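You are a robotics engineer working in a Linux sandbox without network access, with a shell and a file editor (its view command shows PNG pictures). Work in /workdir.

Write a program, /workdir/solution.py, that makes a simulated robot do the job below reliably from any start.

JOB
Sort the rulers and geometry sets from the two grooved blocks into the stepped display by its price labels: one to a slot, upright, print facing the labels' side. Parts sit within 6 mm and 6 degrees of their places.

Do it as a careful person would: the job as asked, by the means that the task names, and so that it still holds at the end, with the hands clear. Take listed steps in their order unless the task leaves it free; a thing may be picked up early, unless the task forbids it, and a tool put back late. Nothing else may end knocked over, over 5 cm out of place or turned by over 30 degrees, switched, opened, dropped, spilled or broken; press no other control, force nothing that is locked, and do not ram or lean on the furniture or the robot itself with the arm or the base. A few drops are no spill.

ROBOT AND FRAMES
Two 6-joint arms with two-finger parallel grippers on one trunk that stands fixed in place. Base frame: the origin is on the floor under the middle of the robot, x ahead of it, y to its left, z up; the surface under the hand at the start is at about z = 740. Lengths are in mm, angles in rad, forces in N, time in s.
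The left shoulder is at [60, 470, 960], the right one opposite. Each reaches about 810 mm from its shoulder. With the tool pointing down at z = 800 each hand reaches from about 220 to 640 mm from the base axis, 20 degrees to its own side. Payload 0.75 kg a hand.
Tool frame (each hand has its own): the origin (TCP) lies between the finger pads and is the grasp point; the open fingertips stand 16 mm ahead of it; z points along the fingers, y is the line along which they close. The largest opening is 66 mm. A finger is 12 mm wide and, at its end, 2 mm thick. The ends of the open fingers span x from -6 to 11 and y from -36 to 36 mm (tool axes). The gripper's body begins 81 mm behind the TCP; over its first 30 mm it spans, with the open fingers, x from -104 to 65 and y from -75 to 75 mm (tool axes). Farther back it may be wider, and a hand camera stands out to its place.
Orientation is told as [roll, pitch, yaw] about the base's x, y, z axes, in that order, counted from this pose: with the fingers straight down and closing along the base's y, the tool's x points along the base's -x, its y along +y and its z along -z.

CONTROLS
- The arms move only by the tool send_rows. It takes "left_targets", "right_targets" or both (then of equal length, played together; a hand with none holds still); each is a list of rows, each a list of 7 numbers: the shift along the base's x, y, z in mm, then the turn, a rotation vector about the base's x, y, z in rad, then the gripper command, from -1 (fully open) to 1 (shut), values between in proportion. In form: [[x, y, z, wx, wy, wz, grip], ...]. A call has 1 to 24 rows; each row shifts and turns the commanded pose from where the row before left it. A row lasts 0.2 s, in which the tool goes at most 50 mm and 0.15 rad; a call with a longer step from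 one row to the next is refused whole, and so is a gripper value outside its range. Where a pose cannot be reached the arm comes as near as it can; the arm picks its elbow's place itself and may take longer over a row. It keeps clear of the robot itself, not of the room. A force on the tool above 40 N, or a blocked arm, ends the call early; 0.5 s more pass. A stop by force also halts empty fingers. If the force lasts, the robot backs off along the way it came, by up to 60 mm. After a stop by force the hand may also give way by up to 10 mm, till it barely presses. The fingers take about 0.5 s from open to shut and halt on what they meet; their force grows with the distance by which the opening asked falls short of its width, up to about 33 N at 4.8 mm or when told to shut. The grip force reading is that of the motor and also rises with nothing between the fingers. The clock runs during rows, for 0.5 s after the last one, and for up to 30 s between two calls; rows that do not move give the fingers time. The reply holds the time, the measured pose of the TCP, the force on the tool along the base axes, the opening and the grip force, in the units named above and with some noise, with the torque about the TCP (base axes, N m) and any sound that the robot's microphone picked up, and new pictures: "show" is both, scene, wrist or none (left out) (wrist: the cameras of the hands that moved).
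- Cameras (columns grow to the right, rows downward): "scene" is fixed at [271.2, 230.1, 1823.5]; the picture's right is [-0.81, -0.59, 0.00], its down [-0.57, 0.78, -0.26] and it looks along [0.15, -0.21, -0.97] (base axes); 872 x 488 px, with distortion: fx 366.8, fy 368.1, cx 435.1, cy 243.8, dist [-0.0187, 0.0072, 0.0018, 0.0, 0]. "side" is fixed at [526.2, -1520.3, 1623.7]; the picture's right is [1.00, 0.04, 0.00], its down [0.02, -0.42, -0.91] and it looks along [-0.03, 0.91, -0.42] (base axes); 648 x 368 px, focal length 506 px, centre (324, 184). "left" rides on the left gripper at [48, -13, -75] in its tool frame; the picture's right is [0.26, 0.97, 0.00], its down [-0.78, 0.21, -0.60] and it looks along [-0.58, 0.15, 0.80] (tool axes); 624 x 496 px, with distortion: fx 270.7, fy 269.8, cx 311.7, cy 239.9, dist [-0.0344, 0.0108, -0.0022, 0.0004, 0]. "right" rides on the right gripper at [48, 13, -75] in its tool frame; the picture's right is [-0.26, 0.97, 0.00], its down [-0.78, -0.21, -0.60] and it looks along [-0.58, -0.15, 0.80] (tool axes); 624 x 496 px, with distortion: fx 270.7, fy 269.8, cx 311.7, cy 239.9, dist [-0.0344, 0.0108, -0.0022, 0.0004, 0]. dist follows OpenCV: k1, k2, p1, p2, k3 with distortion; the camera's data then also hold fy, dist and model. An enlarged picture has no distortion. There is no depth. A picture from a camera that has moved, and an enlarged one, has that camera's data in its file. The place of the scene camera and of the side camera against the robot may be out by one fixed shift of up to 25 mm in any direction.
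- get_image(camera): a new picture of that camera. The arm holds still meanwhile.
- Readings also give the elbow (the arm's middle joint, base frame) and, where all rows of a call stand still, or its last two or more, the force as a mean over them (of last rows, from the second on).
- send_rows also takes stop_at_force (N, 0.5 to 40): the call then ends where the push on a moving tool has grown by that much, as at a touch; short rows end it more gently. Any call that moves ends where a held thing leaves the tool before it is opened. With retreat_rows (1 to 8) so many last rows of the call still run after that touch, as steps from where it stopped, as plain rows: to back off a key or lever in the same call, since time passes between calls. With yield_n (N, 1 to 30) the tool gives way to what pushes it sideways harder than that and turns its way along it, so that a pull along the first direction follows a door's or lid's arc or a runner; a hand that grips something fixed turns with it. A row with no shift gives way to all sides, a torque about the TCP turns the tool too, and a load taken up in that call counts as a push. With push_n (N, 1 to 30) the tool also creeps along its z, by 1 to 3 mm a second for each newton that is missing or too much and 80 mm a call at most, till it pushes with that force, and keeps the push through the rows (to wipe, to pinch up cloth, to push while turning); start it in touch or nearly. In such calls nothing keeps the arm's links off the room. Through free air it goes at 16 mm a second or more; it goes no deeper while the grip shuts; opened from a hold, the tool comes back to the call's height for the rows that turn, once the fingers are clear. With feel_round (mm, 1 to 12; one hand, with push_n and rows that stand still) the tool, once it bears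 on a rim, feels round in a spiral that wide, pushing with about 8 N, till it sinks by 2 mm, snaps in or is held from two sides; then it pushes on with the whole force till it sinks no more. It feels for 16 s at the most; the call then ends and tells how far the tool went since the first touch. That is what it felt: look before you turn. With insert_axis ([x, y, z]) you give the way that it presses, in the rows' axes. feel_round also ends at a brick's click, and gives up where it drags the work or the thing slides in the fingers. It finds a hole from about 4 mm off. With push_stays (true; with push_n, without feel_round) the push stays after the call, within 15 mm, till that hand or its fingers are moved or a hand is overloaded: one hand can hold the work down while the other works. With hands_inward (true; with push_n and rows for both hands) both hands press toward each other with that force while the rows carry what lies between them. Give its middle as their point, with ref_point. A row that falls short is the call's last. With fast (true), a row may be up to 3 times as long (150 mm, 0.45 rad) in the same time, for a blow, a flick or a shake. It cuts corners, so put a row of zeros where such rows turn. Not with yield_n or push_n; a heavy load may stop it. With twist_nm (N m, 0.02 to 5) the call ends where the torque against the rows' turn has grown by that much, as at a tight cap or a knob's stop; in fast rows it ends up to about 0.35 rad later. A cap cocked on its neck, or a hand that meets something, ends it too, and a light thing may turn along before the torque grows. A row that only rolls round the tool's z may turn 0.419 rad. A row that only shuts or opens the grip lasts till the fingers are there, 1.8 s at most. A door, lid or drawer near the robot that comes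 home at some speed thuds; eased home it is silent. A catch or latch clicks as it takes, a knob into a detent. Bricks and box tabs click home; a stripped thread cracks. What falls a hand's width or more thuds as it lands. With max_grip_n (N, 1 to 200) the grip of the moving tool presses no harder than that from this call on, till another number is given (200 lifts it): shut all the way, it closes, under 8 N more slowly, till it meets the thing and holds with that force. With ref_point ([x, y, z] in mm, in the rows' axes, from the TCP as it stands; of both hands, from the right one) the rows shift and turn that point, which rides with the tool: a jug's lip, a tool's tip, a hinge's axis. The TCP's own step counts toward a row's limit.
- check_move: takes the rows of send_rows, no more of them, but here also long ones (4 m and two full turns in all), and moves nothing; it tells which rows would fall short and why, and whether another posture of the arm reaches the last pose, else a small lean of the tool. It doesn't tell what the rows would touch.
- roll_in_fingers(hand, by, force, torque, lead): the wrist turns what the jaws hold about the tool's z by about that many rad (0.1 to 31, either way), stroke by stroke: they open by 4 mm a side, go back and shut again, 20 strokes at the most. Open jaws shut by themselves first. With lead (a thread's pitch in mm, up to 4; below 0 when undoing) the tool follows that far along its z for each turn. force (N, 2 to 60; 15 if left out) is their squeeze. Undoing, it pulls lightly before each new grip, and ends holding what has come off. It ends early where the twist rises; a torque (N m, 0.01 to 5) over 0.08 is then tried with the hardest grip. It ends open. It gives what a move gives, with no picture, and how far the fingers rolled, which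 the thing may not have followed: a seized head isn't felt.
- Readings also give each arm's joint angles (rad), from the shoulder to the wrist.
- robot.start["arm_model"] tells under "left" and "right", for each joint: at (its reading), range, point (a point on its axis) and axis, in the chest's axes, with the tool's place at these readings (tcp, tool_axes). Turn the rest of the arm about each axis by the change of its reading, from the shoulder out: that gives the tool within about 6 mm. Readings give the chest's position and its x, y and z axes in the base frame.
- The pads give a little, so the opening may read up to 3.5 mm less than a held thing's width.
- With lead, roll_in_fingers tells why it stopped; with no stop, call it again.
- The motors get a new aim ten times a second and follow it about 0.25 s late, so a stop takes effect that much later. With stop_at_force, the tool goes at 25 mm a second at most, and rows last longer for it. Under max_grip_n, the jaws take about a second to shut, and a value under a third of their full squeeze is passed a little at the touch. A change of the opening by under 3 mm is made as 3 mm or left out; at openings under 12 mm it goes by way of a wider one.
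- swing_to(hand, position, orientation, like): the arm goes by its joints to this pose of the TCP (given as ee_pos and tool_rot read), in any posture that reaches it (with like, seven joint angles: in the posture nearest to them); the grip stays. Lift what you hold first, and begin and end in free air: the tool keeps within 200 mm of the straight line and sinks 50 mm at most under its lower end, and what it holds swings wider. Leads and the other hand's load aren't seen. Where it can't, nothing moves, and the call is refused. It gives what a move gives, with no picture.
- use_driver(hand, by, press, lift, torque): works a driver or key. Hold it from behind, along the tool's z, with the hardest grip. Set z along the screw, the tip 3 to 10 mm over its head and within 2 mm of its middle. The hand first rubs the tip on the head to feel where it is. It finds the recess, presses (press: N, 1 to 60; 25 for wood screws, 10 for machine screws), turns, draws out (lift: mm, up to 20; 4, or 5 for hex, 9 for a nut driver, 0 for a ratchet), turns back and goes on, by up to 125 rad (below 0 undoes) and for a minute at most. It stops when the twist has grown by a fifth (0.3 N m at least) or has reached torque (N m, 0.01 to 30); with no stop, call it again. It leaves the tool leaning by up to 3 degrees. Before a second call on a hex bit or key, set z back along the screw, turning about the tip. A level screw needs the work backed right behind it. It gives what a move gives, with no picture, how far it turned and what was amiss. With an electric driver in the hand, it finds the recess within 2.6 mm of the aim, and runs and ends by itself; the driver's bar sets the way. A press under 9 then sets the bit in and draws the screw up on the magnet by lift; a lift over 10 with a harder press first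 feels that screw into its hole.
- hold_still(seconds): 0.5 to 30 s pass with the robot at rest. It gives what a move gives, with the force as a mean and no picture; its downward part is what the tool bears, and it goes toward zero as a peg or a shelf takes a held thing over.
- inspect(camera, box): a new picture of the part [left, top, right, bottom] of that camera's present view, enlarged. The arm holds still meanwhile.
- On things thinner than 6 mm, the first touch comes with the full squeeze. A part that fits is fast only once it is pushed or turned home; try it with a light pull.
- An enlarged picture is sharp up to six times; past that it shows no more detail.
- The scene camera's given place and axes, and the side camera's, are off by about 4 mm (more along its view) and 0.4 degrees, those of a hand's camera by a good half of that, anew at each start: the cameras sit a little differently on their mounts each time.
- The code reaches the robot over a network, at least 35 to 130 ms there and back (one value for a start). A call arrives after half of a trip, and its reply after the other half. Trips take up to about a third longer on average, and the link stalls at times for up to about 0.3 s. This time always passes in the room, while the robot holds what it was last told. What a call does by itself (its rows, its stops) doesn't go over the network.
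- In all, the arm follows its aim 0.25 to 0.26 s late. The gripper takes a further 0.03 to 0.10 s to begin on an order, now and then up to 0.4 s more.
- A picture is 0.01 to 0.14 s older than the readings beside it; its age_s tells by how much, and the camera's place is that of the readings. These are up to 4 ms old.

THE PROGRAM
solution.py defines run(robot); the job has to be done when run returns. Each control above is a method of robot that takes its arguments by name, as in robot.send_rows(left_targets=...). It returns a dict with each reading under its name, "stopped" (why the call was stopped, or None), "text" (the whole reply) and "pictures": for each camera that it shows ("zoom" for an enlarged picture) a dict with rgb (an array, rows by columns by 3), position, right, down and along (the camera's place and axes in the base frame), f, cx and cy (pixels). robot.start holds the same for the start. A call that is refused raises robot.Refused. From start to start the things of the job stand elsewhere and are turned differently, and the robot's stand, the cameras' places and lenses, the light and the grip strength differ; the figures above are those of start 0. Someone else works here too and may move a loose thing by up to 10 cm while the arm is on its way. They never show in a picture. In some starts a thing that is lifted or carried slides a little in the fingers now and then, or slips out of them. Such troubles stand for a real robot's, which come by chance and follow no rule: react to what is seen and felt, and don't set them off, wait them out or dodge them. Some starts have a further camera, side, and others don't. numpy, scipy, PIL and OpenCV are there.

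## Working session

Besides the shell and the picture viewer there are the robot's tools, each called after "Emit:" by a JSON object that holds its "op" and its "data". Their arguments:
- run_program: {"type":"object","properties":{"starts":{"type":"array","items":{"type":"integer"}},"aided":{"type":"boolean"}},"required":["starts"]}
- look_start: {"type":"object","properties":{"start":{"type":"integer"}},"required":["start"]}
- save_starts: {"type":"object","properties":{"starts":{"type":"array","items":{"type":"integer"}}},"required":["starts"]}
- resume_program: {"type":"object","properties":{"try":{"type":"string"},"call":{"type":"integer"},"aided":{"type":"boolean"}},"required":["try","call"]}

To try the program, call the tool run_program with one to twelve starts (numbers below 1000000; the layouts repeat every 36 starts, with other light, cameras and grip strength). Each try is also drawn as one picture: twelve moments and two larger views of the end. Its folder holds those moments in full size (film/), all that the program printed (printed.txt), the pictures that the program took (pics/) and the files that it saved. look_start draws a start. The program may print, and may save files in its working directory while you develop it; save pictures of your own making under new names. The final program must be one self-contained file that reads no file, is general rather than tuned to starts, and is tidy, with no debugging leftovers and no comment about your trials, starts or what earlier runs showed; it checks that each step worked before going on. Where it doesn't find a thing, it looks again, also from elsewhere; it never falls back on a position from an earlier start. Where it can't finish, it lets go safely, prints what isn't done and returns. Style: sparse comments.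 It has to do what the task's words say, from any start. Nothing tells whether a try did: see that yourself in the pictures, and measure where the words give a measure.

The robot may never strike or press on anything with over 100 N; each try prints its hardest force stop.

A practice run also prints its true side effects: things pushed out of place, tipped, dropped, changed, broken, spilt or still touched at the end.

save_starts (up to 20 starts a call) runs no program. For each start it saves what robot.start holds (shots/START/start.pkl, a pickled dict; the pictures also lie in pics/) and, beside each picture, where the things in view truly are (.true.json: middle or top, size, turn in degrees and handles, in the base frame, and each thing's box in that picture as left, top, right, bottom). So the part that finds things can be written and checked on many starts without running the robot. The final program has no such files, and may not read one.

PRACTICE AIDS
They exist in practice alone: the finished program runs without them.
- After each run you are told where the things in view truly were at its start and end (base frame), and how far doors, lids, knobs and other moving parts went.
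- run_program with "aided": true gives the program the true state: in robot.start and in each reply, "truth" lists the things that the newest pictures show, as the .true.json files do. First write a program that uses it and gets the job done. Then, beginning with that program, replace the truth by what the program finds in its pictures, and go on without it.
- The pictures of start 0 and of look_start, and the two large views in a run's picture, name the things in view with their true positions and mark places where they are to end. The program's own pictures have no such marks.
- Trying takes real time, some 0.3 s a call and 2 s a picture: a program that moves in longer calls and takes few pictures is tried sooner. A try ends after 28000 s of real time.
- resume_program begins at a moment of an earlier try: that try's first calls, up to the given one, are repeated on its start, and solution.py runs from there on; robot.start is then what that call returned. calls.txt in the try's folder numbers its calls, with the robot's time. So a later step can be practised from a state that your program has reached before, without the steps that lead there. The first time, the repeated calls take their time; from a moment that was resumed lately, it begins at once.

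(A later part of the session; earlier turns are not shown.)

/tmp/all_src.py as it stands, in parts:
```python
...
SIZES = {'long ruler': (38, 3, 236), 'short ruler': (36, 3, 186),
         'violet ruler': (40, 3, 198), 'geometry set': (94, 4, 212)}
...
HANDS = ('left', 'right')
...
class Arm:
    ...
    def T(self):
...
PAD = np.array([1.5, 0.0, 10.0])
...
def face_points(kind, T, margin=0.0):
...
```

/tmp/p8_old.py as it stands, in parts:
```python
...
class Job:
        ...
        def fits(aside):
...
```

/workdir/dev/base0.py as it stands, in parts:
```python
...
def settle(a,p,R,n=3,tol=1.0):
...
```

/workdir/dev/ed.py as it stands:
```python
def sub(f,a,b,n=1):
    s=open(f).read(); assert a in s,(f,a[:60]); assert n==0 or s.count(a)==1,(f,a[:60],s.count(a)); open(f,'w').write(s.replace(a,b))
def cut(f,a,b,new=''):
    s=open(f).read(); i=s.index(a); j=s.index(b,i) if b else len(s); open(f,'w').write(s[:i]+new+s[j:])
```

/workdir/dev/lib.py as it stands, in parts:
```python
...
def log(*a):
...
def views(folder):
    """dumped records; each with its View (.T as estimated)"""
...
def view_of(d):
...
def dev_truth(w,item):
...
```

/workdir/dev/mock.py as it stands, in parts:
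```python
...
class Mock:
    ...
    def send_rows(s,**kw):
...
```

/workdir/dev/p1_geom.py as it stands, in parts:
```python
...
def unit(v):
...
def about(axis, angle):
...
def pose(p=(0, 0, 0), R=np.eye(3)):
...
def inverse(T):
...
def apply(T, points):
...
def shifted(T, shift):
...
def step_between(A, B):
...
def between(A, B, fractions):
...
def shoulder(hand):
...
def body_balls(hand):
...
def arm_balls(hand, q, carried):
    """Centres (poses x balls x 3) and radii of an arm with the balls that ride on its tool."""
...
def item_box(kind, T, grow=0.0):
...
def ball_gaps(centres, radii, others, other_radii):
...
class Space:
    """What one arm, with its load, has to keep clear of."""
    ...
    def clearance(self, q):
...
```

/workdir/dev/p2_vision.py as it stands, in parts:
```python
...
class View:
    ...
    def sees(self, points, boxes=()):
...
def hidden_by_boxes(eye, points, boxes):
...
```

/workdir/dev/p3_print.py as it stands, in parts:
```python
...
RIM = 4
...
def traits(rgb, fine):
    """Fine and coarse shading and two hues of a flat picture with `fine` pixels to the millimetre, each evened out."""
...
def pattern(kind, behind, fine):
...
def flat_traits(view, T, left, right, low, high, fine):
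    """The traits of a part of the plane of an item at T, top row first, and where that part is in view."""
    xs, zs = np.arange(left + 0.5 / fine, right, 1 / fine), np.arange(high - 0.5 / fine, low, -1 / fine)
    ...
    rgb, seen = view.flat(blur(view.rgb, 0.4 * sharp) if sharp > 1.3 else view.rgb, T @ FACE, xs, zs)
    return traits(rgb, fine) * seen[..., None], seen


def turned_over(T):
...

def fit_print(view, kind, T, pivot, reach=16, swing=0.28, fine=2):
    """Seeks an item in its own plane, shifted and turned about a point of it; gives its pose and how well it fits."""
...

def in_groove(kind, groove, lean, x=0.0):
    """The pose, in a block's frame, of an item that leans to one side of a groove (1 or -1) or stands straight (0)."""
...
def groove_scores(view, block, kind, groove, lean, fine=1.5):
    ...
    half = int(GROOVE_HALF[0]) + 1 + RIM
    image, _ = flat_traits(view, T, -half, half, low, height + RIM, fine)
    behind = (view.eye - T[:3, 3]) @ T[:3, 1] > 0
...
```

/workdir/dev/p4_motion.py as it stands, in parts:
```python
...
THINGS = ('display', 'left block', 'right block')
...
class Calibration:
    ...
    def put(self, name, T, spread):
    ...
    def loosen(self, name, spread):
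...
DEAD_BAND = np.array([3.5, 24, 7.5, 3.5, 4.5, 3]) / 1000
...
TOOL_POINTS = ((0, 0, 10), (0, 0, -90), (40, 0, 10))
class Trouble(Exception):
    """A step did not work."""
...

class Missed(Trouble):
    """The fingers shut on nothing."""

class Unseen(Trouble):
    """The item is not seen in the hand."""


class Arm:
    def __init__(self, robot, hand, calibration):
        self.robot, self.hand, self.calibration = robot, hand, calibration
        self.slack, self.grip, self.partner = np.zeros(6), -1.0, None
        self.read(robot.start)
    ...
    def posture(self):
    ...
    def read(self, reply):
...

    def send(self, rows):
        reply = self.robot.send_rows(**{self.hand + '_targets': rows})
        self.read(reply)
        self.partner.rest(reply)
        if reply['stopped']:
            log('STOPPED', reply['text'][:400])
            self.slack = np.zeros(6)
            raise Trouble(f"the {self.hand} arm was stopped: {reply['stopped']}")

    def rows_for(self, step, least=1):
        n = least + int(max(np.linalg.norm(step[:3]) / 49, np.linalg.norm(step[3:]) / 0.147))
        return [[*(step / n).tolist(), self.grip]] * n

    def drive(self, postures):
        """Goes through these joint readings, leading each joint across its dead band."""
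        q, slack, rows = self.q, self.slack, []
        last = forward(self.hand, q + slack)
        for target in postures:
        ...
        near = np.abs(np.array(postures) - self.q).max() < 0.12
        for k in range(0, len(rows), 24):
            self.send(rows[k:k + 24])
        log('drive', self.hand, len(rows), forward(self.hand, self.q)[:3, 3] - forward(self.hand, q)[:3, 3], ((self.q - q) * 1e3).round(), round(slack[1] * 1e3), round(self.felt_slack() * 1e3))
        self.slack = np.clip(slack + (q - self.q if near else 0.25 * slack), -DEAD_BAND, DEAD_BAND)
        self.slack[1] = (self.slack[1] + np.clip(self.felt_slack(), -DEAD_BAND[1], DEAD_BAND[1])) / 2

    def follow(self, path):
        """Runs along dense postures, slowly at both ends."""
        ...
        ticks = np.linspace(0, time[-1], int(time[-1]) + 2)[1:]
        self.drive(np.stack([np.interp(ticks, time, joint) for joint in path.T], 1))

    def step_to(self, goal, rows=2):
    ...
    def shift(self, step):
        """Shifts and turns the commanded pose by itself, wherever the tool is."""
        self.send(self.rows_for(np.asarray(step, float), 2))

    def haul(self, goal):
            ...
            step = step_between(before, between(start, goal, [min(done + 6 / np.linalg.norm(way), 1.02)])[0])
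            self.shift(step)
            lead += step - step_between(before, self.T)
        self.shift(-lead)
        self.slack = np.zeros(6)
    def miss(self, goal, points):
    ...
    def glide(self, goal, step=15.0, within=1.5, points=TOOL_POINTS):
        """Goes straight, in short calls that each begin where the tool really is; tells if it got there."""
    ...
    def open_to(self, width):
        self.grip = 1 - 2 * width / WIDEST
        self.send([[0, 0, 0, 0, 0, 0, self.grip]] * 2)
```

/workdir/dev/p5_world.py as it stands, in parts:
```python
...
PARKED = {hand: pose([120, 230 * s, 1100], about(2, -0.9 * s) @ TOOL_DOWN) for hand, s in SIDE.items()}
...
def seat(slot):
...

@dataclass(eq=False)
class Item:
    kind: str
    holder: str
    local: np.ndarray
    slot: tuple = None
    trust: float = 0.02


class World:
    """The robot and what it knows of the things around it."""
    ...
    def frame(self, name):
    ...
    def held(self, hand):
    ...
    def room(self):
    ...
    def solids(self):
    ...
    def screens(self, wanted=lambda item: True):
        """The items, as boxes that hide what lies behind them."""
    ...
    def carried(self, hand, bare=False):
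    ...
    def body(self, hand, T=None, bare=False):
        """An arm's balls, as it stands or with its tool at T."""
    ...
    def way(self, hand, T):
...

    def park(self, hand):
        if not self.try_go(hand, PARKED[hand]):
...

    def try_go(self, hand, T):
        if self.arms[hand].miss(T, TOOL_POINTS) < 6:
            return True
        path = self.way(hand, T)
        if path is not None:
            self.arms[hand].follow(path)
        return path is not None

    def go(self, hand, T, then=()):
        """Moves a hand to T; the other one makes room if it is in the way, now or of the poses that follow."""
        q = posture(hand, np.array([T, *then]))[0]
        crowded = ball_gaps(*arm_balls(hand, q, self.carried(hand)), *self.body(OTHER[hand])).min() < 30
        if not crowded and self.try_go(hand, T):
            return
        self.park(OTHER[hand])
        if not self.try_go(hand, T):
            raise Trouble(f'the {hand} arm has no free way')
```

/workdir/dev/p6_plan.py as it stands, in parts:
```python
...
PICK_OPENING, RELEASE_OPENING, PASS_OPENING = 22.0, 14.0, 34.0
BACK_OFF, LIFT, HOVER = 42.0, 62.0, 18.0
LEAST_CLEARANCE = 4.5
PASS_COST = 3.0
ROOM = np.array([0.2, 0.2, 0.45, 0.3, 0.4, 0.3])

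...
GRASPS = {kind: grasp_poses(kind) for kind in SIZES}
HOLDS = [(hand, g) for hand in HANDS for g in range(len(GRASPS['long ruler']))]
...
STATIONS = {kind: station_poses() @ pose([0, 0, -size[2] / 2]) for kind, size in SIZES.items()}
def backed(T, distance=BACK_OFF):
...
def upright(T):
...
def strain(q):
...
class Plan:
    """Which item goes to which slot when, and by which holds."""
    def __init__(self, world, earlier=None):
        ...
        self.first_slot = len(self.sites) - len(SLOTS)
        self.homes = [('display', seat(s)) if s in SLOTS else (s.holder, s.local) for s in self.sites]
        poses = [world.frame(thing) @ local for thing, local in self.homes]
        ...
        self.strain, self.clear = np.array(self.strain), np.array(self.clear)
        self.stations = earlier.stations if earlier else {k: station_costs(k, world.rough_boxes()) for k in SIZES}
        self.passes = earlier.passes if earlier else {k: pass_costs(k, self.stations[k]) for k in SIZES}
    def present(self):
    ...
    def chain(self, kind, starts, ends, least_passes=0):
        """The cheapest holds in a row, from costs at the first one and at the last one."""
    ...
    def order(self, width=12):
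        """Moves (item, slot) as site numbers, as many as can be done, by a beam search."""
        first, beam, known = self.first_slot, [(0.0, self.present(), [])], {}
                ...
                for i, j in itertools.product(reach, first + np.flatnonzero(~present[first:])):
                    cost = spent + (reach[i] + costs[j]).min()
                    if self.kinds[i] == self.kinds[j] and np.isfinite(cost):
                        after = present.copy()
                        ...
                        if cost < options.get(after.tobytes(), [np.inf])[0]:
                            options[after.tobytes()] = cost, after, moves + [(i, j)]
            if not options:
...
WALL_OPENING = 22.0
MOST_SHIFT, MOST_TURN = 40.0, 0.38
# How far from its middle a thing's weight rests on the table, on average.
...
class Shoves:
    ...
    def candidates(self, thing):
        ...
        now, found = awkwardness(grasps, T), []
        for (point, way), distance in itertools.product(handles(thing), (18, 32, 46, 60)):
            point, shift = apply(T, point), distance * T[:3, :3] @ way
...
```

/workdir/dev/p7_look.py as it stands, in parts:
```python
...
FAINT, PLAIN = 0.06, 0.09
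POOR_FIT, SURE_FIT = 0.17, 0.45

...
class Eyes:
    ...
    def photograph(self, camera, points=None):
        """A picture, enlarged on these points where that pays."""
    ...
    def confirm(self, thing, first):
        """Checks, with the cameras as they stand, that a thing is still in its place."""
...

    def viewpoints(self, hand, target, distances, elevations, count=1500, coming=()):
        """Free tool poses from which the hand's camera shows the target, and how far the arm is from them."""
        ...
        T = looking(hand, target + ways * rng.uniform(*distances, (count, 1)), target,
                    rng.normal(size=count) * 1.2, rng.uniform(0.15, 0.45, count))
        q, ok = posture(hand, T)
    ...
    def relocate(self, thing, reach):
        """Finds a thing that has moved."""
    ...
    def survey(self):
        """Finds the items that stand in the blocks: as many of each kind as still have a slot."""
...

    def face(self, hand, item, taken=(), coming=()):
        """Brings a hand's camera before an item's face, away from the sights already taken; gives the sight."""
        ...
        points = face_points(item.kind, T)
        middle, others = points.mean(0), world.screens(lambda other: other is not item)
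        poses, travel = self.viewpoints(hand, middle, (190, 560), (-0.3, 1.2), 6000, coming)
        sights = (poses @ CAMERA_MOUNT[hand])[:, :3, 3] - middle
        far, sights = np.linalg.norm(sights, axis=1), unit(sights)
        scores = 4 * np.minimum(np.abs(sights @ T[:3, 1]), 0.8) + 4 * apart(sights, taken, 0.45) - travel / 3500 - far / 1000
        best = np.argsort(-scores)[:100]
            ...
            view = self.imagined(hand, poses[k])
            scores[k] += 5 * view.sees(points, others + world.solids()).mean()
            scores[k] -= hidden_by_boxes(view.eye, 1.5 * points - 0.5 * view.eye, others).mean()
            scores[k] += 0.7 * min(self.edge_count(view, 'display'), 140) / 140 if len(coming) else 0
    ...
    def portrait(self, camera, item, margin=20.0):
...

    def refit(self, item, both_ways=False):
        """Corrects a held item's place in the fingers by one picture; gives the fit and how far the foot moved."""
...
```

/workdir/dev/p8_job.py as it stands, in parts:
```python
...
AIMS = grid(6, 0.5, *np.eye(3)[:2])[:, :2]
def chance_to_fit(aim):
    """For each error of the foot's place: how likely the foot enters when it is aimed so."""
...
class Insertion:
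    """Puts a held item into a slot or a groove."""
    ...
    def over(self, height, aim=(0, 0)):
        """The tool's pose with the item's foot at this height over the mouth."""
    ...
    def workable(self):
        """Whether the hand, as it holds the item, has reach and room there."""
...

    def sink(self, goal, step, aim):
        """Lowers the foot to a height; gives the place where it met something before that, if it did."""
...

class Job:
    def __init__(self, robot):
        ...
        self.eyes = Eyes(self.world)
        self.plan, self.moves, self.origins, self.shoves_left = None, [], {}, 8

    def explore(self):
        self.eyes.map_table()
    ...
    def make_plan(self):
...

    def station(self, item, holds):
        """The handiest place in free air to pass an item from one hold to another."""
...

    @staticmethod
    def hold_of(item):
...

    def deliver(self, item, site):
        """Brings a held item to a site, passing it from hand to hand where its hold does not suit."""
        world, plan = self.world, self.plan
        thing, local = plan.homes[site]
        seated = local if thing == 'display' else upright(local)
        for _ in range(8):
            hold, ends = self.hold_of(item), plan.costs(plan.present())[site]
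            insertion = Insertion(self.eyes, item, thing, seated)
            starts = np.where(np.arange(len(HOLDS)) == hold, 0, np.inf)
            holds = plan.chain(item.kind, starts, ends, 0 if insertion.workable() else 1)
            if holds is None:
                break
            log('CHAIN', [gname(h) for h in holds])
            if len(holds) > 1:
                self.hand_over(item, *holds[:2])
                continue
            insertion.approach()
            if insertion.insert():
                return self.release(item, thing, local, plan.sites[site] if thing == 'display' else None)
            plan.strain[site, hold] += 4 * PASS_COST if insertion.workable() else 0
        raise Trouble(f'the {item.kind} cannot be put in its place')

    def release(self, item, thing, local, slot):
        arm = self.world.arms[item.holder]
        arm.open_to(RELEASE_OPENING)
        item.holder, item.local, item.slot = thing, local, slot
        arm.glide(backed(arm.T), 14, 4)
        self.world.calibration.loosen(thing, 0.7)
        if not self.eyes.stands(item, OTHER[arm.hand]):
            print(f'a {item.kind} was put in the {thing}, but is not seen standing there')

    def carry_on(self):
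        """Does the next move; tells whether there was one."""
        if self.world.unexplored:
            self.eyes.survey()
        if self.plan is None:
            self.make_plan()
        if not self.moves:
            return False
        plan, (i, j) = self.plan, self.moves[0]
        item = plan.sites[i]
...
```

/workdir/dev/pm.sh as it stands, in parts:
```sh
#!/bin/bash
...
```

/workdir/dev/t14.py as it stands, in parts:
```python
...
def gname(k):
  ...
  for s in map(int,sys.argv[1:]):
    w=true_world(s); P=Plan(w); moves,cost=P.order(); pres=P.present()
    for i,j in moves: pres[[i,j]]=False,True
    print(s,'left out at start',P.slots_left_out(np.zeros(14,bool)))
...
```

View /workdir/v/a.png

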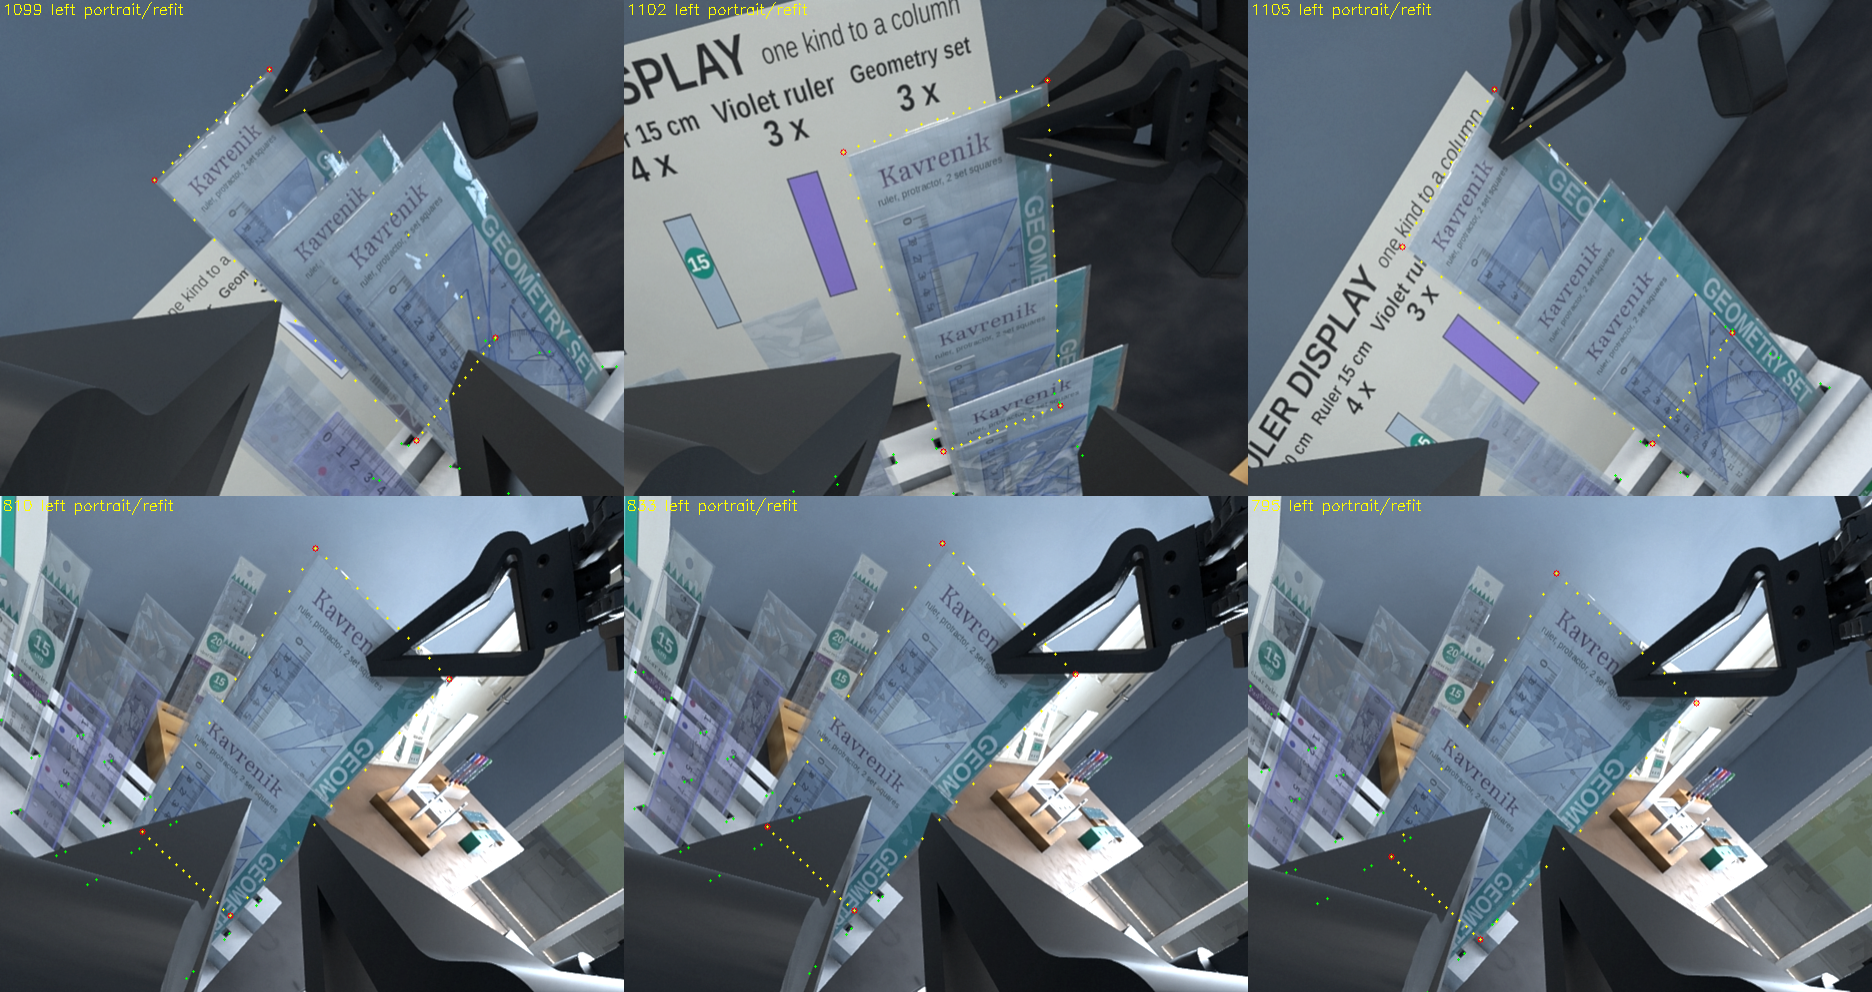

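```bash
cd /workdir/dev; cat > t31.py <<'E'
# first attempts at each slot: estimate error against the display (truth is rounded) and tracking at the mouth
from lib import *
from rec import calls
import re
for f in sorted(glob.glob('/workdir/runs/'+sys.argv[1]+'*')):
    C=calls(f); V={d['n']:d for d in views(f)}; L=[l.split(None,2) for l in open(f+'/log.txt') if l[0].isdigit() and len(l.split())>2]
    tr={}; last=None
    for n,nm,kw,r,dt,_ in C:
        t=r.get('truth'); t=t['things'] if isinstance(t,dict) else t
        if t: tr[n]=t
    out=[]; state=None
    for k,(n,w,rest) in enumerate(L):
        if w=='CHAIN': hold=rest.strip()
        if w=='MOVE': state='wait'
        if w=='truth': last=int(n),[float(x) for x in re.search(r'\[(.*?)\]',rest).group(1).split()],rest.split(']')[1].split()[1]
        if w=='foot' and state=='wait':
            state='done'; feet=[]; ok=None
            for _,w2,r2 in L[k:]:
                if w2=='foot' and ok is None: feet.append([float(x) for x in re.search(r'\[(.*?)\]',r2).group(1).split()]+[float(r2.split()[-1])])
                if w2=='MISSED': ok=False; break
                if w2=='stands': ok=True; break
            F=np.array(feet); j=np.flatnonzero((F[:,2]<1.5)|(F[:,3]>0)); j=j[0] if len(j) else -1
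            d=V[last[0]]; D=[x for t in tr.values() for x in t if x['name']=='stepped display'][-1]; B=d['things']['display']; off=(np.array(D['centre'])-B[:3,3])@B[:3,:3]
            e=np.array(last[1])-[*off[:2],0]; a=(F[j-1,:2]+F[j,:2])/2
            out.append(f"{'' if ok else 'MISS '}{hold[2:-2]} e{e[0]:+.0f}{e[1]:+.0f}{e[2]:+.0f}{'' if last[2]=='90' else ' t'+last[2]} k{a[0]:+.0f}{a[1]:+.0f}")
    print(f[-7:],' | '.join(out))
E
python t31.py 016
```

```text
_start0 L-15/-18 e+1-1+0 t89 k+0-0 | MISS L-30/-18 e+1-1+2 t91 k+2+0 | L-15/-18 e+1-2-1 t88 k-0+0 | MISS L-60/-18f e+1+0+1 k-3-2 | MISS R60/-18f e+0+0+0 t87 k-0-1 | L-75/-18f e-1-0+1 t88 k-1-2 | L-45/-18 e-0-1+1 t88 k-1-0 | MISS L-45/-18f e+0-1+1 t91 k+1-1 | MISS L-75/-18f e+1-2+2 k-1-4 | L-30/-18 e+1-2-0 k-0+1 | L-90/-95 e-0-1+0 t88 k-1+2 | MISS L-90/-95 e+0-2-0 t89 k-0+2 | R90/-18f e+2+1+0 t89 k-1-1
start16 R75/-95f e-0+0+0 t93 k+2-1 | L90/-18f e-1+0-1 t87 k+0+0 | R90/-55f e+0-0-0 t91 k-1+1 | L60/-18f e-2-1+0 t87 k+0+1 | R90/-55f e+2+0+1 t92 k-0-0 | MISS L90/-18f e-0-1-2 t87 k-1-0 | R90/-55f e+1-1-0 t92 k+0-1 | L75/-55f e-0-1-1 t87 k+1+1 | L60/-18f e-1+1-1 t89 k+1-1 | MISS R30/-18 e+1-2-3 t92 k-3+0 | MISS R75/-18f e+3-1+2 t93 k-0-0 | MISS R45/-18f e+0-1+0 t92 k-2-0 | MISS R30/-18 e+1-1+0 t92 k-2-1 | R75/-18 e+2-1-1 t93 k+0-0
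start18 R-45/-18 e+1-1+0 k-0-1 | L-0/-18 e-1+1+1 t93 k-0+1 | MISS L15/-18 e+0-0-1 k+2+1 | R-30/-18f e-0-1-0 t93 k+1-1 | MISS R-60/-18 e-1+1+2 k+0-0 | R-90/-18 e-3-2+0 k+1-1 | R-15/-18 e-0-1+1 t94 k+0-0 | L30/-18f e+0-1-1 t92 k-1+0 | R-30/-18 e-1-0-1 t93 k-1-1 | R-90/-95 e-1-2-1 t91 k-0-0 | R-45/-18 e-0+2+2 t93 k+1+1 | R-90/-95 e-1-2+0 k+0+0 | L30/-18f e-1-1-0 t92 k-1+0 | L15/-18f e-1+0-1 t92 k-2+0
_start2 R-90/-18 e+1+1-6 t91 k-3+1 | R-75/-55 e-1-0-1 t92 k-1+2 | R-45/-18 e+1-1-1 t91 k-1+1 | MISS R-45/-18 e+0-2-0 k-2+1 | MISS R-45/-18 e+1-3-1 k+1-3 | R-75/-18 e-1+1+1 t92 k-4+0 | MISS R-60/-18 e-1-0-2 t89 k+2-0 | R-45/-18f e-1-1-1 k+2-1 | R-30/-18 e+0-2-1 t94 k+2+1 | MISS R-75/-18 e-1+2+9 k+0+0
start23 L15/-18f e-0+1-0 k-0+1 | L-30/-18 e-2+2-2 k-1-1 | L-0/-18 e-0+1-1 t87 k-1-1 | MISS L-45/-18 e-1+1-1 t89 k-0-2 | MISS R30/-18 e+0-2-0 t87 k-1+0 | R45/-18 e-0-0+1 k+1-1 | MISS L-45/-18f e+1+0+0 t89 k+2+1 | L-30/-18 e-0+0-0 k-2-2 | L-45/-18f e-2+1-1 t91 k-1-1 | L-60/-18f e-0+1+2 t89 k-1-1 | L-45/-18 e-1+2-2 t91 k-0-2 | L-75/-95f e-1+1-1 t86 k-0+0 | L-90/-95f e-2+2-0 t86 k+0-1 | MISS R30/-18 e-0-0+0 t88 k-2+2
_start4 L60/-18f e-1-0-0 t88 k+1+0 | R75/-95f e+0+0-0 t91 k-0+1 | R90/-18 e-0+2-0 t94 k+0+0 | R90/-55f e-0+1+1 t91 k-0-0 | L90/-18f e+0-0+0 t88 k-0+0 | MISS R90/-55f e+0+0+1 t93 k-1-0 | MISS R90/-55f e-1+0-0 t93 k-1+1 | L15/-18f e-1+0+2 k-0-0 | L45/-18f e+0-0-2 t87 k+0+0 | R75/-18 e+0-0-1 t94 k+0-0 | R75/-18f e+0+1-0 t94 k+1+2 | R-0/-18f e+1+0-0 k-0+1 | R30/-18f e-0-0+1 t93 k+1+0 | R15/-18 e+0+1-1 t93 k-2-0
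```

```bash
cd /workdir/dev; python - <<'E'
from ed import *
cut('p3_print.py','def fit_print(','def in_groove(','''def fit_print(view, kind, T, pivot, boxes=(), reach=16, swing=0.28, fine=2):
    """Seeks an item in its own plane, shifted and turned about a point of it; gives its pose and how well it fits."""
    width, _, height = SIZES[kind]
    model = pattern(kind, (view.eye - T[:3, 3]) @ T[:3, 1] > 0, fine)
    half, side = width // 2 + RIM + reach, int(swing * height) + 2
    bounds = -half - side, half + side, -RIM - reach - side, height + RIM + reach + side
    x, z = np.meshgrid(np.arange(bounds[0] + 2, bounds[1], 4), np.arange(bounds[3] - 2, bounds[2], -4))
    seen = view.sees(apply(T, np.c_[x.ravel(), np.zeros(x.size), z.ravel()]), boxes).reshape(x.shape)
    image = flat_traits(view, T, *bounds, fine)
    seen = cv2.resize(seen.astype(np.float32), image.shape[1::-1])[..., None]
    rim = (side + reach) * fine
    energy = ((0.85 * seen[rim:-rim, rim:-rim] + 0.15) * model ** 2).sum()
    image *= seen
    centre = (np.array([half + side + pivot[0], bounds[3] - pivot[2]]) * fine - 0.5).tolist()
    size = 2 * half * fine, (height + 2 * (RIM + reach)) * fine

    def scores(angle):
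        M = cv2.getRotationMatrix2D(centre, np.degrees(angle), 1) - [[0, 0, side * fine], [0, 0, side * fine]]
        liking = 1 - 0.04 * min(1, (angle / 0.02) ** 2)
        return cv2.matchTemplate(cv2.warpAffine(image, M, size), model, cv2.TM_CCORR) * liking / energy

    angles = np.arange(-swing, swing + 1e-6, 0.014)
    best = angles[np.argmax([scores(a).max() for a in angles])]
    angles = best + np.linspace(-0.01, 0.01, 9)
    maps = np.array([scores(a) for a in angles])
    k, v, u = np.unravel_index(maps.argmax(), maps.shape)
    move = pose(pivot, about(1, angles[k])) @ pose(np.array([u / fine - reach, 0, reach - v / fine]) - pivot)
    return T @ move, float(maps.max())


''')
sub('p3_print.py','''top row first, and where that part is in view."""''','''top row first."""''')
sub('p3_print.py',"    return traits(rgb, fine) * seen[..., None], seen\n","    return traits(rgb, fine) * seen[..., None]\n")
sub('p3_print.py',"    image, _ = flat_traits(view, T, -half, half, low","    image = flat_traits(view, T, -half, half, low")
E
cat > t32.py <<'E'
from lib import *
out=[]
for f in sys.argv[1:]:
    V=views('/workdir/runs/'+f); L={int(l.split()[0]):l for l in open('/workdir/runs/'+f+'/log.txt') if ' refit ' in l}
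    for d in V:
        if d['caller']!='portrait/refit': continue
        k=[i for i in d['items'] if i[1] in HANDS][0]; kind,h,T,_=k
        old=float(L[d['n']].split()[4])
        if old>0.3 and d['n']%4: continue
        boxes=[item_box(i[0],i[2],1) for i in d['items'] if i is not k]+d['fixed'][8:]
        v=view_of(d); piv=apply(inverse(T)@d['tools'][h],PAD)*[1,0,1]
        X,sc=fit_print(v,kind,T,piv,boxes); _,sc2=fit_print(v,kind,turned_over(T),piv*[-1,1,1],boxes); _,sc3=fit_print(v,kind,T@pose([60,0,30]),piv,boxes)
        out.append(f"{d['n']}{kind[0]} {old*100:.0f}>{sc*100:.0f}/{sc2*100:.0f}/{sc3*100:.0f} v{v.sees(face_points(kind,T),boxes).mean()*10:.0f} {(inverse(T)@X)[0,3]:+.0f}")
    print(f,' | '.join(out)); out=[]
E
(python t32.py 016_start0 > /tmp/o1 2>&1 & python t32.py 016_start16 >/tmp/o2 2>&1; wait); cat /tmp/o1 /tmp/o2
```

```text
016_start0 226s 26>35/29/11 v4 +1 | 272l 56>59/41/11 v7 -0 | 308v 48>48/32/9 v10 +0 | 440g 39>38/18/6 v10 +5 | 456g 26>33/12/5 v7 -1 | 508v 34>38/24/8 v5 +1 | 532v 21>28/23/7 v4 +1 | 568v 51>51/24/12 v10 -1 | 676s 53>57/44/12 v8 -3 | 708s 38>45/35/11 v5 +0 | 763s 27>36/30/10 v4 -0 | 812l 41>58/49/14 v5 +1 | 1068g 33>41/16/5 v8 -0 | 1099g 14>29/21/6 v6 +1 | 1102g 11>24/14/4 v6 -1 | 1105g 10>20/24/4 v5 -1 | 1108g 14>24/15/5 v5 -1
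016_start16 136l 43>50/39/14 v7 +1 | 228l 35>48/43/6 v5 +0 | 259s 29>30/26/6 v9 -0 | 296s 42>49/40/9 v7 +0 | 444s 36>49/46/9 v4 -1 | 503v 29>37/22/5 v7 -1 | 572v 30>39/26/7 v5 +0 | 603g 30>36/8/6 v9 -9 | 636g 47>54/17/5 v8 -1 | 696l 62>61/51/5 v9 +3 | 720l 47>50/36/7 v9 +1 | 743l 29>42/39/11 v7 +3 | 756l 31>34/32/12 v4 -1 | 761l 20>33/34/16 v3 +0 | 795g 20>38/28/8 v6 +1 | 810g 20>35/24/7 v5 -2 | 820g 17>34/22/6 v5 -9 | 833g 20>35/25/6 v5 -5 | 844g 22>35/26/6 v5 +0 | 859g 19>34/23/6 v5 -5 | 874g 21>33/25/6 v5 -4 | 880g 41>40/10/7 v10 -3 | 922g 22>37/22/4 v6 -0 | 941g 23>38/23/4 v6 -1 | 950g 21>40/28/5 v5 +0 | 955g 13>30/26/4 v4 -1 | 1016l 41>54/44/7 v5 +0 | 1032l 37>43/38/10 v5 -6 | 1064s 47>56/49/6 v8 +1 | 1131v 29>37/22/6 v6 -0 | 1146v 30>36/22/6 v6 +2 | 1156v 25>36/24/5 v5 -1 | 1161v 15>23/22/4 v4 -0 | 1217g 25>33/21/4 v6 -10 | 1220g 22>35/19/7 v6 +1 | 1229g 15>30/19/7 v5 -0 | 1235g 7>11/18/7 v4 -9
```

```bash
cd /workdir/dev; python - <<'E'
from ed import *
# --- motion: stops
sub('p4_motion.py','''class Missed(Trouble):''','''class Blocked(Trouble):
    """There is no free way."""


class Missed(Trouble):''')
sub('p4_motion.py','''class Unseen(Trouble):
    """The item is not seen in the hand."""
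''','''class Dropped(Trouble):
    """The item is no longer in the hand."""
''')
cut('p4_motion.py','    def send(self, rows):','    def rows_for(','''    def send(self, rows):
        """Tells whether the rows ran to their end; the joints' friction alone can stop a stretched arm."""
        reply = self.robot.send_rows(**{self.hand + '_targets': rows})
        self.read(reply)
        self.partner.rest(reply)
        stop = reply['stopped']
        self.stops = self.stops + 1 if stop else 0
        if stop:
            log('STOPPED', stop, self.force, self.opening)
            if 'force' not in stop and 'block' not in stop:
                raise Dropped(f'an item has left the {self.hand} hand')
            self.slack = np.zeros(6)
            if self.stops > 3:
                raise Trouble(f'the {self.hand} arm is held up')
        return not stop

''')
sub('p4_motion.py',"self.slack, self.grip, self.partner = np.zeros(6), -1.0, None","self.slack, self.grip, self.stops, self.partner = np.zeros(6), -1.0, 0, None")
sub('p4_motion.py','''        for k in range(0, len(rows), 24):
            self.send(rows[k:k + 24])
''','''        if not all(self.send(rows[k:k + 24]) for k in range(0, len(rows), 24)):
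            return False
''')
sub('p4_motion.py','''DEAD_BAND[1], DEAD_BAND[1])) / 2
''','''DEAD_BAND[1], DEAD_BAND[1])) / 2
        return True
''')
sub('p4_motion.py',"        self.drive(np.stack([np.interp(","        return self.drive(np.stack([np.interp(")
sub('p4_motion.py',"        self.send(self.rows_for(np.asarray(step, float), 2))","        return self.send(self.rows_for(np.asarray(step, float), 2))")
sub('p4_motion.py','''            self.shift(step)
            lead += step - step_between(before, self.T)
''','''            step[2] *= 0.3
            lead = lead + step - step_between(before, self.T) if self.shift(step) else np.zeros(6)
''')
sub('p4_motion.py',"            lead = lead + step - step_between(before, self.T) if self.shift(step) else np.zeros(6)\n","            whole = self.shift(step)\n            lead = (lead + step - step_between(before, self.T)) * whole\n")
sub('p4_motion.py','''        self.send([[0, 0, 0, 0, 0, 0, self.grip]] * 2)
''','''        while not self.send([[0, 0, 0, 0, 0, 0, self.grip]] * 2):
            pass
''')
# --- world
cut('p5_world.py','    def park(self, hand):',None,'''    def try_go(self, hand, T):
        for _ in range(4):
            if self.arms[hand].miss(T, TOOL_POINTS) < 6:
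                return True
            path = self.way(hand, T)
            if path is None:
                break
            if self.arms[hand].follow(path):
                return True
        return False

    def park(self, hand):
        if not self.try_go(hand, PARKED[hand]):
            raise Blocked(f'the {hand} arm has no free way back')

    def go(self, hand, T, then=()):
        """Moves a hand to T; the other one makes room if it is in the way, now or of the poses that follow."""
        q = posture(hand, np.array([T, *then]))[0]
        crowded = ball_gaps(*arm_balls(hand, q, self.carried(hand)), *self.body(OTHER[hand])).min() < 30
        if not crowded and self.try_go(hand, T):
            return
        self.try_go(OTHER[hand], PARKED[OTHER[hand]])
        if not self.try_go(hand, T):
            raise Blocked(f'the {hand} arm has no free way')


''')
cut('p5_world.py','@dataclass(eq=False)','class World:','''class Item:
    def __init__(self, kind, holder, local):
        self.kind, self.holder, self.local = kind, holder, local
        self.home, self.slot = (holder, local), None
        # How much better the print has fitted the way round that it is taken to be than the other way.
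        self.trust = 0.02


''')
# --- plan
sub('p6_plan.py',"[('display', seat(s)) if s in SLOTS else (s.holder, s.local) for s in self.sites]","[('display', seat(s)) if s in SLOTS else s.home for s in self.sites]")
sub('p6_plan.py','''        self.stations = earlier''','''        far = np.array([np.linalg.norm(T[:2, 3]) for T in poses])
        column = np.array([s[0] if s in SLOTS else np.nan for s in self.sites])
        self.screened_by = (column[:, None] == column) & (far[:, None] > far + 15)
        self.stations = earlier''')
sub('p6_plan.py',"cost = spent + (reach[i] + costs[j]).min()\n","cost = spent + (reach[i] + costs[j]).min() + SCREEN_COST * (self.screened_by[:, j] & ~present).sum()\n")
sub('p6_plan.py',"PASS_COST = 3.0\n","PASS_COST, SCREEN_COST = 3.0, 1.0\n")
sub('p6_plan.py','''"""Moves (item, slot) as site numbers, as many as can be done, by a beam search."""''','''"""Moves (item, slot), as many as can be done, by a beam search; far slots rather come first."""''')
sub('p6_plan.py',"moves + [(i, j)]","moves + [(self.sites[i], self.sites[j])]")
sub('p6_plan.py',"MOST_SHIFT, MOST_TURN = 40.0, 0.38","MOST_SHIFT, MOST_TURN = 41.0, 0.42")
sub('p6_plan.py',"(18, 32, 46, 60)","(18, 32, 46, 60, 72)")
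# --- eyes
sub('p7_look.py',"POOR_FIT, SURE_FIT = 0.17, 0.45","POOR_FIT, SURE_FIT = 0.2, 0.42")
sub('p7_look.py',"count=1500, coming=()):","count=1500, coming=(), lifts=(0.15, 0.45)):")
sub('p7_look.py',"rng.uniform(0.15, 0.45, count))","rng.uniform(*lifts, count))")
sub('p7_look.py',"6000, coming)","6000, coming, (0.25, 0.5))")
sub('p7_look.py',"4 * np.minimum(np.abs(sights @ T[:3, 1]), 0.8) + 4 * apart","4 * np.minimum(np.abs(sights @ T[:3, 1]), 0.9) + 4 * apart")
sub('p7_look.py',"middle, others = points.mean(0), world.screens(lambda other: other is not item)","middle, others = points.mean(0), self.before(item)")
sub('p7_look.py',"view.sees(points, others + world.solids()).mean()","view.sees(points, others).mean()")
sub('p7_look.py',"scores[k] -= hidden_by_boxes(view.eye, 1.5 * points - 0.5 * view.eye, others).mean()","scores[k] -= hidden_by_boxes(view.eye, 1.5 * points - 0.5 * view.eye, others[:len(world.items) - 1]).mean()")
sub('p7_look.py','''    def face(self, hand,''','''    def before(self, item):
        """What may hide an item."""
        return self.world.screens(lambda other: other is not item) + self.world.solids()

    def face(self, hand,''')
cut('p7_look.py','    def refit(self',None,'''    def refit(self, item, facing=False, swings=(0.0,)):
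        """Corrects a held item's place in the fingers by one picture; gives the fit and how far the foot moved."""
        wide, before = len(swings) > 1, self.world.pose(item)
        view = self.photograph(OTHER[item.holder]) if wide else self.portrait(OTHER[item.holder], item)
        pivot = apply(inverse(item.local), PAD) * [1, 0, 1]

        def best_fit(T, pivot):
            return max((fit_print(view, item.kind, T @ pose(pivot, about(1, swing)) @ pose(-pivot), pivot,
                                  self.before(item), 40 if wide else 16) for swing in swings), key=lambda f: f[1])

        T, score = best_fit(before, pivot)
        if facing:
            mirrored, rival = best_fit(turned_over(before), pivot * [-1, 1, 1])
            log('facing', round(score, 2), round(rival, 2), round(item.trust, 2))
            item.trust += score - rival if max(score, rival) > POOR_FIT else 0
            if item.trust < 0:
                T, score, item.trust = mirrored, rival, -item.trust
        log('refit', item.kind, round(score, 2), (inverse(before) @ T)[[0, 2], 3], round(57.3 * gap(before, T)[1], 1))
        if score > POOR_FIT:
            item.local = inverse(self.world.frame(item.holder)) @ T
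        dev_truth(self.world, item)
        return score, gap(before, T)[0]

    def examine(self, item):
        """Finds how an item that is held up in free air sits in the fingers, and which way it faces."""
        taken, best = [], 0.0
        for k in range(5):
            taken += [sight for sight in [self.face(OTHER[item.holder], item, taken)] if sight is not None]
            swings = np.arange(-5, 6) * 0.55 if k > 1 and best < POOR_FIT else (0.0,)
            score, moved = self.refit(item, item.trust < 0.12, swings)
            best = max(best, score)
            if item.trust > 0.06 and (score > SURE_FIT or (score > POOR_FIT and moved < 4)):
                return
        if best < POOR_FIT:
            raise Dropped(f'the {item.kind} is not seen in the {item.holder} hand')

    def watch(self, item, thing, coming):
        """Sets the free hand to watch an item that hangs over a thing, and checks the places of both."""
        watcher, taken = OTHER[item.holder], []
        for _ in range(3):
            taken += [sight for sight in [self.face(watcher, item, taken, coming)] if sight is not None]
            self.confirm(thing, watcher)
            score, moved = self.refit(item)
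            if score > SURE_FIT or (score > POOR_FIT and moved < 5):
                return

    def stands(self, item, watcher):
        """Checks that an item stands where it was put."""
        T, taken = self.world.pose(item), []
        for _ in range(3):
            seen, score = fit_print(self.portrait(watcher, item), item.kind, T, np.zeros(3), self.before(item), 8, 0.06)
            log('stands', round(score, 2), (inverse(T) @ seen)[[0, 2], 3], round(57.3 * gap(seen, T)[1], 1))
            if score > 0.8 * POOR_FIT and gap(seen, T)[0] < 7:
                return True
            taken += [sight for sight in [self.face(watcher, item, taken)] if sight is not None]
        return False


''')
# --- job
cut('p8_job.py','    def sink(self','class Job:','''    def settle(self, aim):
        """Brings the foot just over the mouth, as exactly as the arm allows."""
        self.arm.glide(self.over(HOVER - 4, aim), 10, 4, apply(self.item.local, [[0, 0, 0], [0, 0, 150]]))
        for height in (10, 7, 6, 5.5, 5, 4.5):
            self.arm.step_to(self.over(height, aim))
            log('settle', self.foot())
            if height < 10 and np.abs(self.foot()[:2] - aim).max() < 1.1:
                return

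    def sink(self, goal, step, aim):
        """Lowers the foot to a height; gives the place where it met something before that, if it did."""
        arm, pressed, touch = self.arm, 0.0, None
        for _ in range(20):
            foot = self.foot()
            log('foot', foot, round(pressed, 1))
            if foot[2] < goal + 2 or pressed > 1.2 * step:
                break
            down = min(step, foot[2] - goal)
            steering = 0 if foot[2] > -4 else 0.6
            arm.step_to(between(shifted(arm.T, -down * UP), self.over(foot[2] - down, aim), [steering])[0])
            lost = down - foot[2] + self.foot()[2]
            pressed = pressed + lost if lost > 0.4 * down else 0.0
            touch = (foot if touch is None else touch) if pressed else None
        if pressed:
            arm.shift([0, 0, pressed, 0, 0, 0])
        return None if self.foot()[2] < goal + 3 else self.foot() if touch is None else touch

    def attempt(self, aim):
        """Lowers the item all the way; gives where its foot was if it did not go in."""
        self.settle(aim)
        entry, touch = self.foot(), self.sink(-7, 4, aim)
        if touch is None:
            self.eyes.refit(self.item)
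            if self.foot()[2] < -2 and gap(self.arm.T, self.over(-7))[1] < 0.07:
                self.sink(2.5 - self.depth, 8, aim)
                self.eyes.refit(self.item)
                if 5 < self.foot()[2] + self.depth < 25:
                    self.sink(2.5 - self.depth, 5, aim)
                if self.foot()[2] < 9 - self.depth:
                    return None
        log('MISSED', self.foot(), aim)
        self.draw_out()
        self.eyes.refit(self.item)
        return (entry if touch is None else touch)[:2]

    def draw_out(self):
        self.arm.glide(shifted(self.arm.T, max(HOVER - self.foot()[2], 0) * UP), 11, 4)

    def insert(self):
        """Tells whether the item went in; it stops early where the hold has become a bad one."""
        coming = [self.over(-self.depth), backed(self.over(-self.depth))]
        self.world.go(self.arm.hand, self.over(HOVER), coming)
        self.eyes.watch(self.item, self.thing, coming)
        belief = np.exp(-0.5 * (AIMS ** 2).sum(1) / 1.6 ** 2)
        for k in range(8):
            if k % 3 == 2:
                self.eyes.watch(self.item, self.thing, coming)
            if not self.workable():
                return False
            missed = self.attempt(AIMS[(chance_to_fit(AIMS) @ belief).argmax()])
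            if missed is None:
                return True
            belief *= 1.08 - chance_to_fit(missed)
        return False


''')
sub('p8_job.py',"        self.plan, self.moves, self.origins, self.shoves_left = None, [], {}, 8\n","        self.plan, self.moves, self.origins, self.shoves_left = None, [], {}, 8\n        self.outdated, self.unconfirmed = True, []\n")
cut('p8_job.py','    def station(self','    @staticmethod','''    def hold_up(self, item, holds):
        """Takes an item to a handy place in free air, for one hold or for a pass between two, and examines it."""
        world, stations = self.world, STATIONS[item.kind]
        costs = self.plan.stations[item.kind][holds].sum(0) + 0.3 * (1 - stations[:, 2, 2])
        grasps = [inverse(item.local)] + [GRASPS[item.kind][HOLDS[hold][1]] for hold in holds[1:]]
        bodies = []
        for hand, grasp in zip((item.holder, OTHER[item.holder]), grasps):
            q, ok = posture(hand, stations @ grasp)
            costs = costs + np.where(ok, np.linalg.norm((q - world.arms[hand].posture) * LEVER, axis=1) / 3000, np.inf)
            bodies += arm_balls(hand, q, body_balls(hand))
        if len(holds) > 1:
            costs = costs + np.where(ball_gaps(*bodies) > 20, 0, np.inf)
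        else:
            toward = unit(shoulder(OTHER[item.holder]) + [250, 0, 200] - apply(stations, 100 * UP))
            costs = costs - 0.5 * np.abs((toward * stations[:, :3, 1]).sum(1))
        if np.isinf(costs.min()):
            raise Blocked('there is no free place to hold the item up')
        world.go(item.holder, stations[(costs + world.rng.uniform(0, 0.15, len(costs))).argmin()] @ grasps[0])
        self.eyes.examine(item)

    def hand_over(self, item, old, new):
        world, (giving, _), (taking, g) = self.world, HOLDS[old], HOLDS[new]
        giver, taker, grasp = world.arms[giving], world.arms[taking], GRASPS[item.kind][g]
        self.hold_up(item, [old, new])
        if self.hold_of(item) != old:
            return
        taker.open_to(PASS_OPENING)
        if not world.try_go(taking, backed(world.pose(item) @ grasp, BACK_OFF + 15)):
            raise Blocked(f'the {taking} arm has no free way')
        taker.glide(backed(world.pose(item) @ grasp, 38), 15, 3)
        taker.glide(backed(world.pose(item) @ grasp, 12), 14, 3)
        log('arrived', taker.glide(world.pose(item) @ grasp, 14, 1.0))
        self.grip(taker, item)
        giver.open_to(PASS_OPENING)
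        giver.glide(backed(giver.T, BACK_OFF + 15), 20, 6)

''')
cut('p8_job.py','    def deliver(self',None,'''    def deliver(self, item, site):
        """Brings a held item to a site, passing it from hand to hand where its hold does not suit."""
        plan, k, examined = self.plan, self.plan.sites.index(site), False
        thing, local = plan.homes[k]
        for _ in range(12):
            hold, insertion = self.hold_of(item), Insertion(self.eyes, item, thing, upright(local))
            starts = np.where(np.arange(len(HOLDS)) == hold, 0, np.inf)
            holds = plan.chain(item.kind, starts, plan.costs(plan.present())[k], 0 if insertion.workable() else 1)
            if holds is None:
                break
            log('CHAIN', [gname(h) for h in holds])
            try:
                if len(holds) > 1:
                    self.hand_over(item, *holds[:2])
                elif not examined:
                    self.hold_up(item, holds)
                elif insertion.insert():
                    self.release(item, thing, local, site if site in SLOTS else None)
                    return True
                elif insertion.workable():
                    plan.strain[k, hold] += 4 * PASS_COST
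            except (Blocked, Missed) as trouble:
                log('TROUBLE', trouble)
                if len(holds) > 1:
                    plan.passes[item.kind][hold, holds[1]] += 2 * PASS_COST
                elif examined:
                    plan.strain[k, hold] += 4 * PASS_COST
            examined = True
        plan.strain[k] += 10 * PASS_COST
        return False

    def release(self, item, thing, local, slot):
        arm = self.world.arms[item.holder]
        arm.open_to(RELEASE_OPENING)
        item.holder, item.local, item.slot = thing, local, slot
        arm.glide(backed(arm.T), 14, 4)
        self.world.calibration.loosen(thing, 0.7)
        if not self.eyes.stands(item, OTHER[arm.hand]):
            self.unconfirmed.append(item)

    def move(self, item, slot):
        """Takes an item to a slot, or else back to where it was; tells whether it got to the slot."""
        plan = self.plan
        if item.holder not in HANDS:
            i, j, costs = plan.sites.index(item), plan.sites.index(slot), plan.costs(plan.present())
            holds = plan.chain(item.kind, costs[i], costs[j])
            if holds is None:
                return False
            log('MOVE', item.kind, i, slot, [gname(h) for h in holds])
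            try:
                self.pick(item, holds[0])
            except Blocked:
                plan.strain[i, holds[0]] = np.inf
                return False
        if self.deliver(item, slot):
            return True
        if not self.deliver(item, item):
            raise Trouble(f'the {item.kind} can be put neither in the display nor back')
        return False

    def carry_on(self):
        """Does the next move; tells whether there was one."""
        world = self.world
        if not any(world.held(hand) for hand in HANDS):
            if world.unexplored:
                self.eyes.survey()
            if self.outdated:
                self.make_plan()
                self.outdated = False
        elif self.outdated:
            self.plan = Plan(world)
        if not self.moves:
            return False
        self.moves = self.moves[1:] if self.move(*self.moves[0]) else self.plan.order()
        return True

    def recover(self, trouble):
        world = self.world
        log('TROUBLE', repr(trouble))
        self.outdated = True
        if isinstance(trouble, Moved):
            thing = trouble.args[0]
            for hand in HANDS:
                world.withdraw(hand)
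            self.eyes.relocate(thing, 112.5)
            self.origins[thing] = world.frame(thing)
        elif isinstance(trouble, Missed):
            world.unexplored = list(THINGS[1:])
        else:
            raise trouble

    def run(self):
        self.explore()
        for _ in range(60):
            try:
                if not self.carry_on():
                    break
            except Trouble as trouble:
                self.recover(trouble)
        for hand in HANDS:
            self.world.park(hand)
''')
sub('p5_world.py','''    def go(self, hand, T''','''    def withdraw(self, hand):
        """Leaves a place where the things are no longer known: straight up as far as need be, then home."""
        arm = self.arms[hand]
        low = (apply(arm.T, self.carried(hand)[:, :3])[:, 2]).min()
        q, ok = posture(hand, shifted(arm.T, np.arange(0, max(TABLE + 310 - low, 0), 8)[:, None] * UP))
        if ok.any():
            ok &= Space(hand, self.carried(hand), self.room(), self.body(OTHER[hand])).clearance(q) > 10
        if np.cumprod(ok).sum() > 2:
            arm.follow(q[:np.cumprod(ok).sum()])
        self.try_go(hand, PARKED[hand])

    def go(self, hand, T''')
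E
sed -i 's/for i,j in moves:/for i,j in [(P.sites.index(a),P.sites.index(b)) for a,b in moves]:/; s/moves,cost=P.order()/moves,cost=P.order(),0/' t13.py t14.py
./pm.sh 15 19 3 4 1 9
```

```text
15 placed 14 shoves 1 sim 1388 calls 669 pics 135 cpu 38
19 placed 12 shoves 4 sim 1407 calls 662 pics 125 cpu 63
3 placed 14 shoves 2 sim 1781 calls 865 pics 144 cpu 54
4 placed 14 shoves 0 sim 1314 calls 642 pics 132 cpu 29
9 placed 14 shoves 1 sim 1478 calls 707 pics 133 cpu 42
1 placed 14 shoves 2 sim 1835 calls 926 pics 144 cpu 58
```

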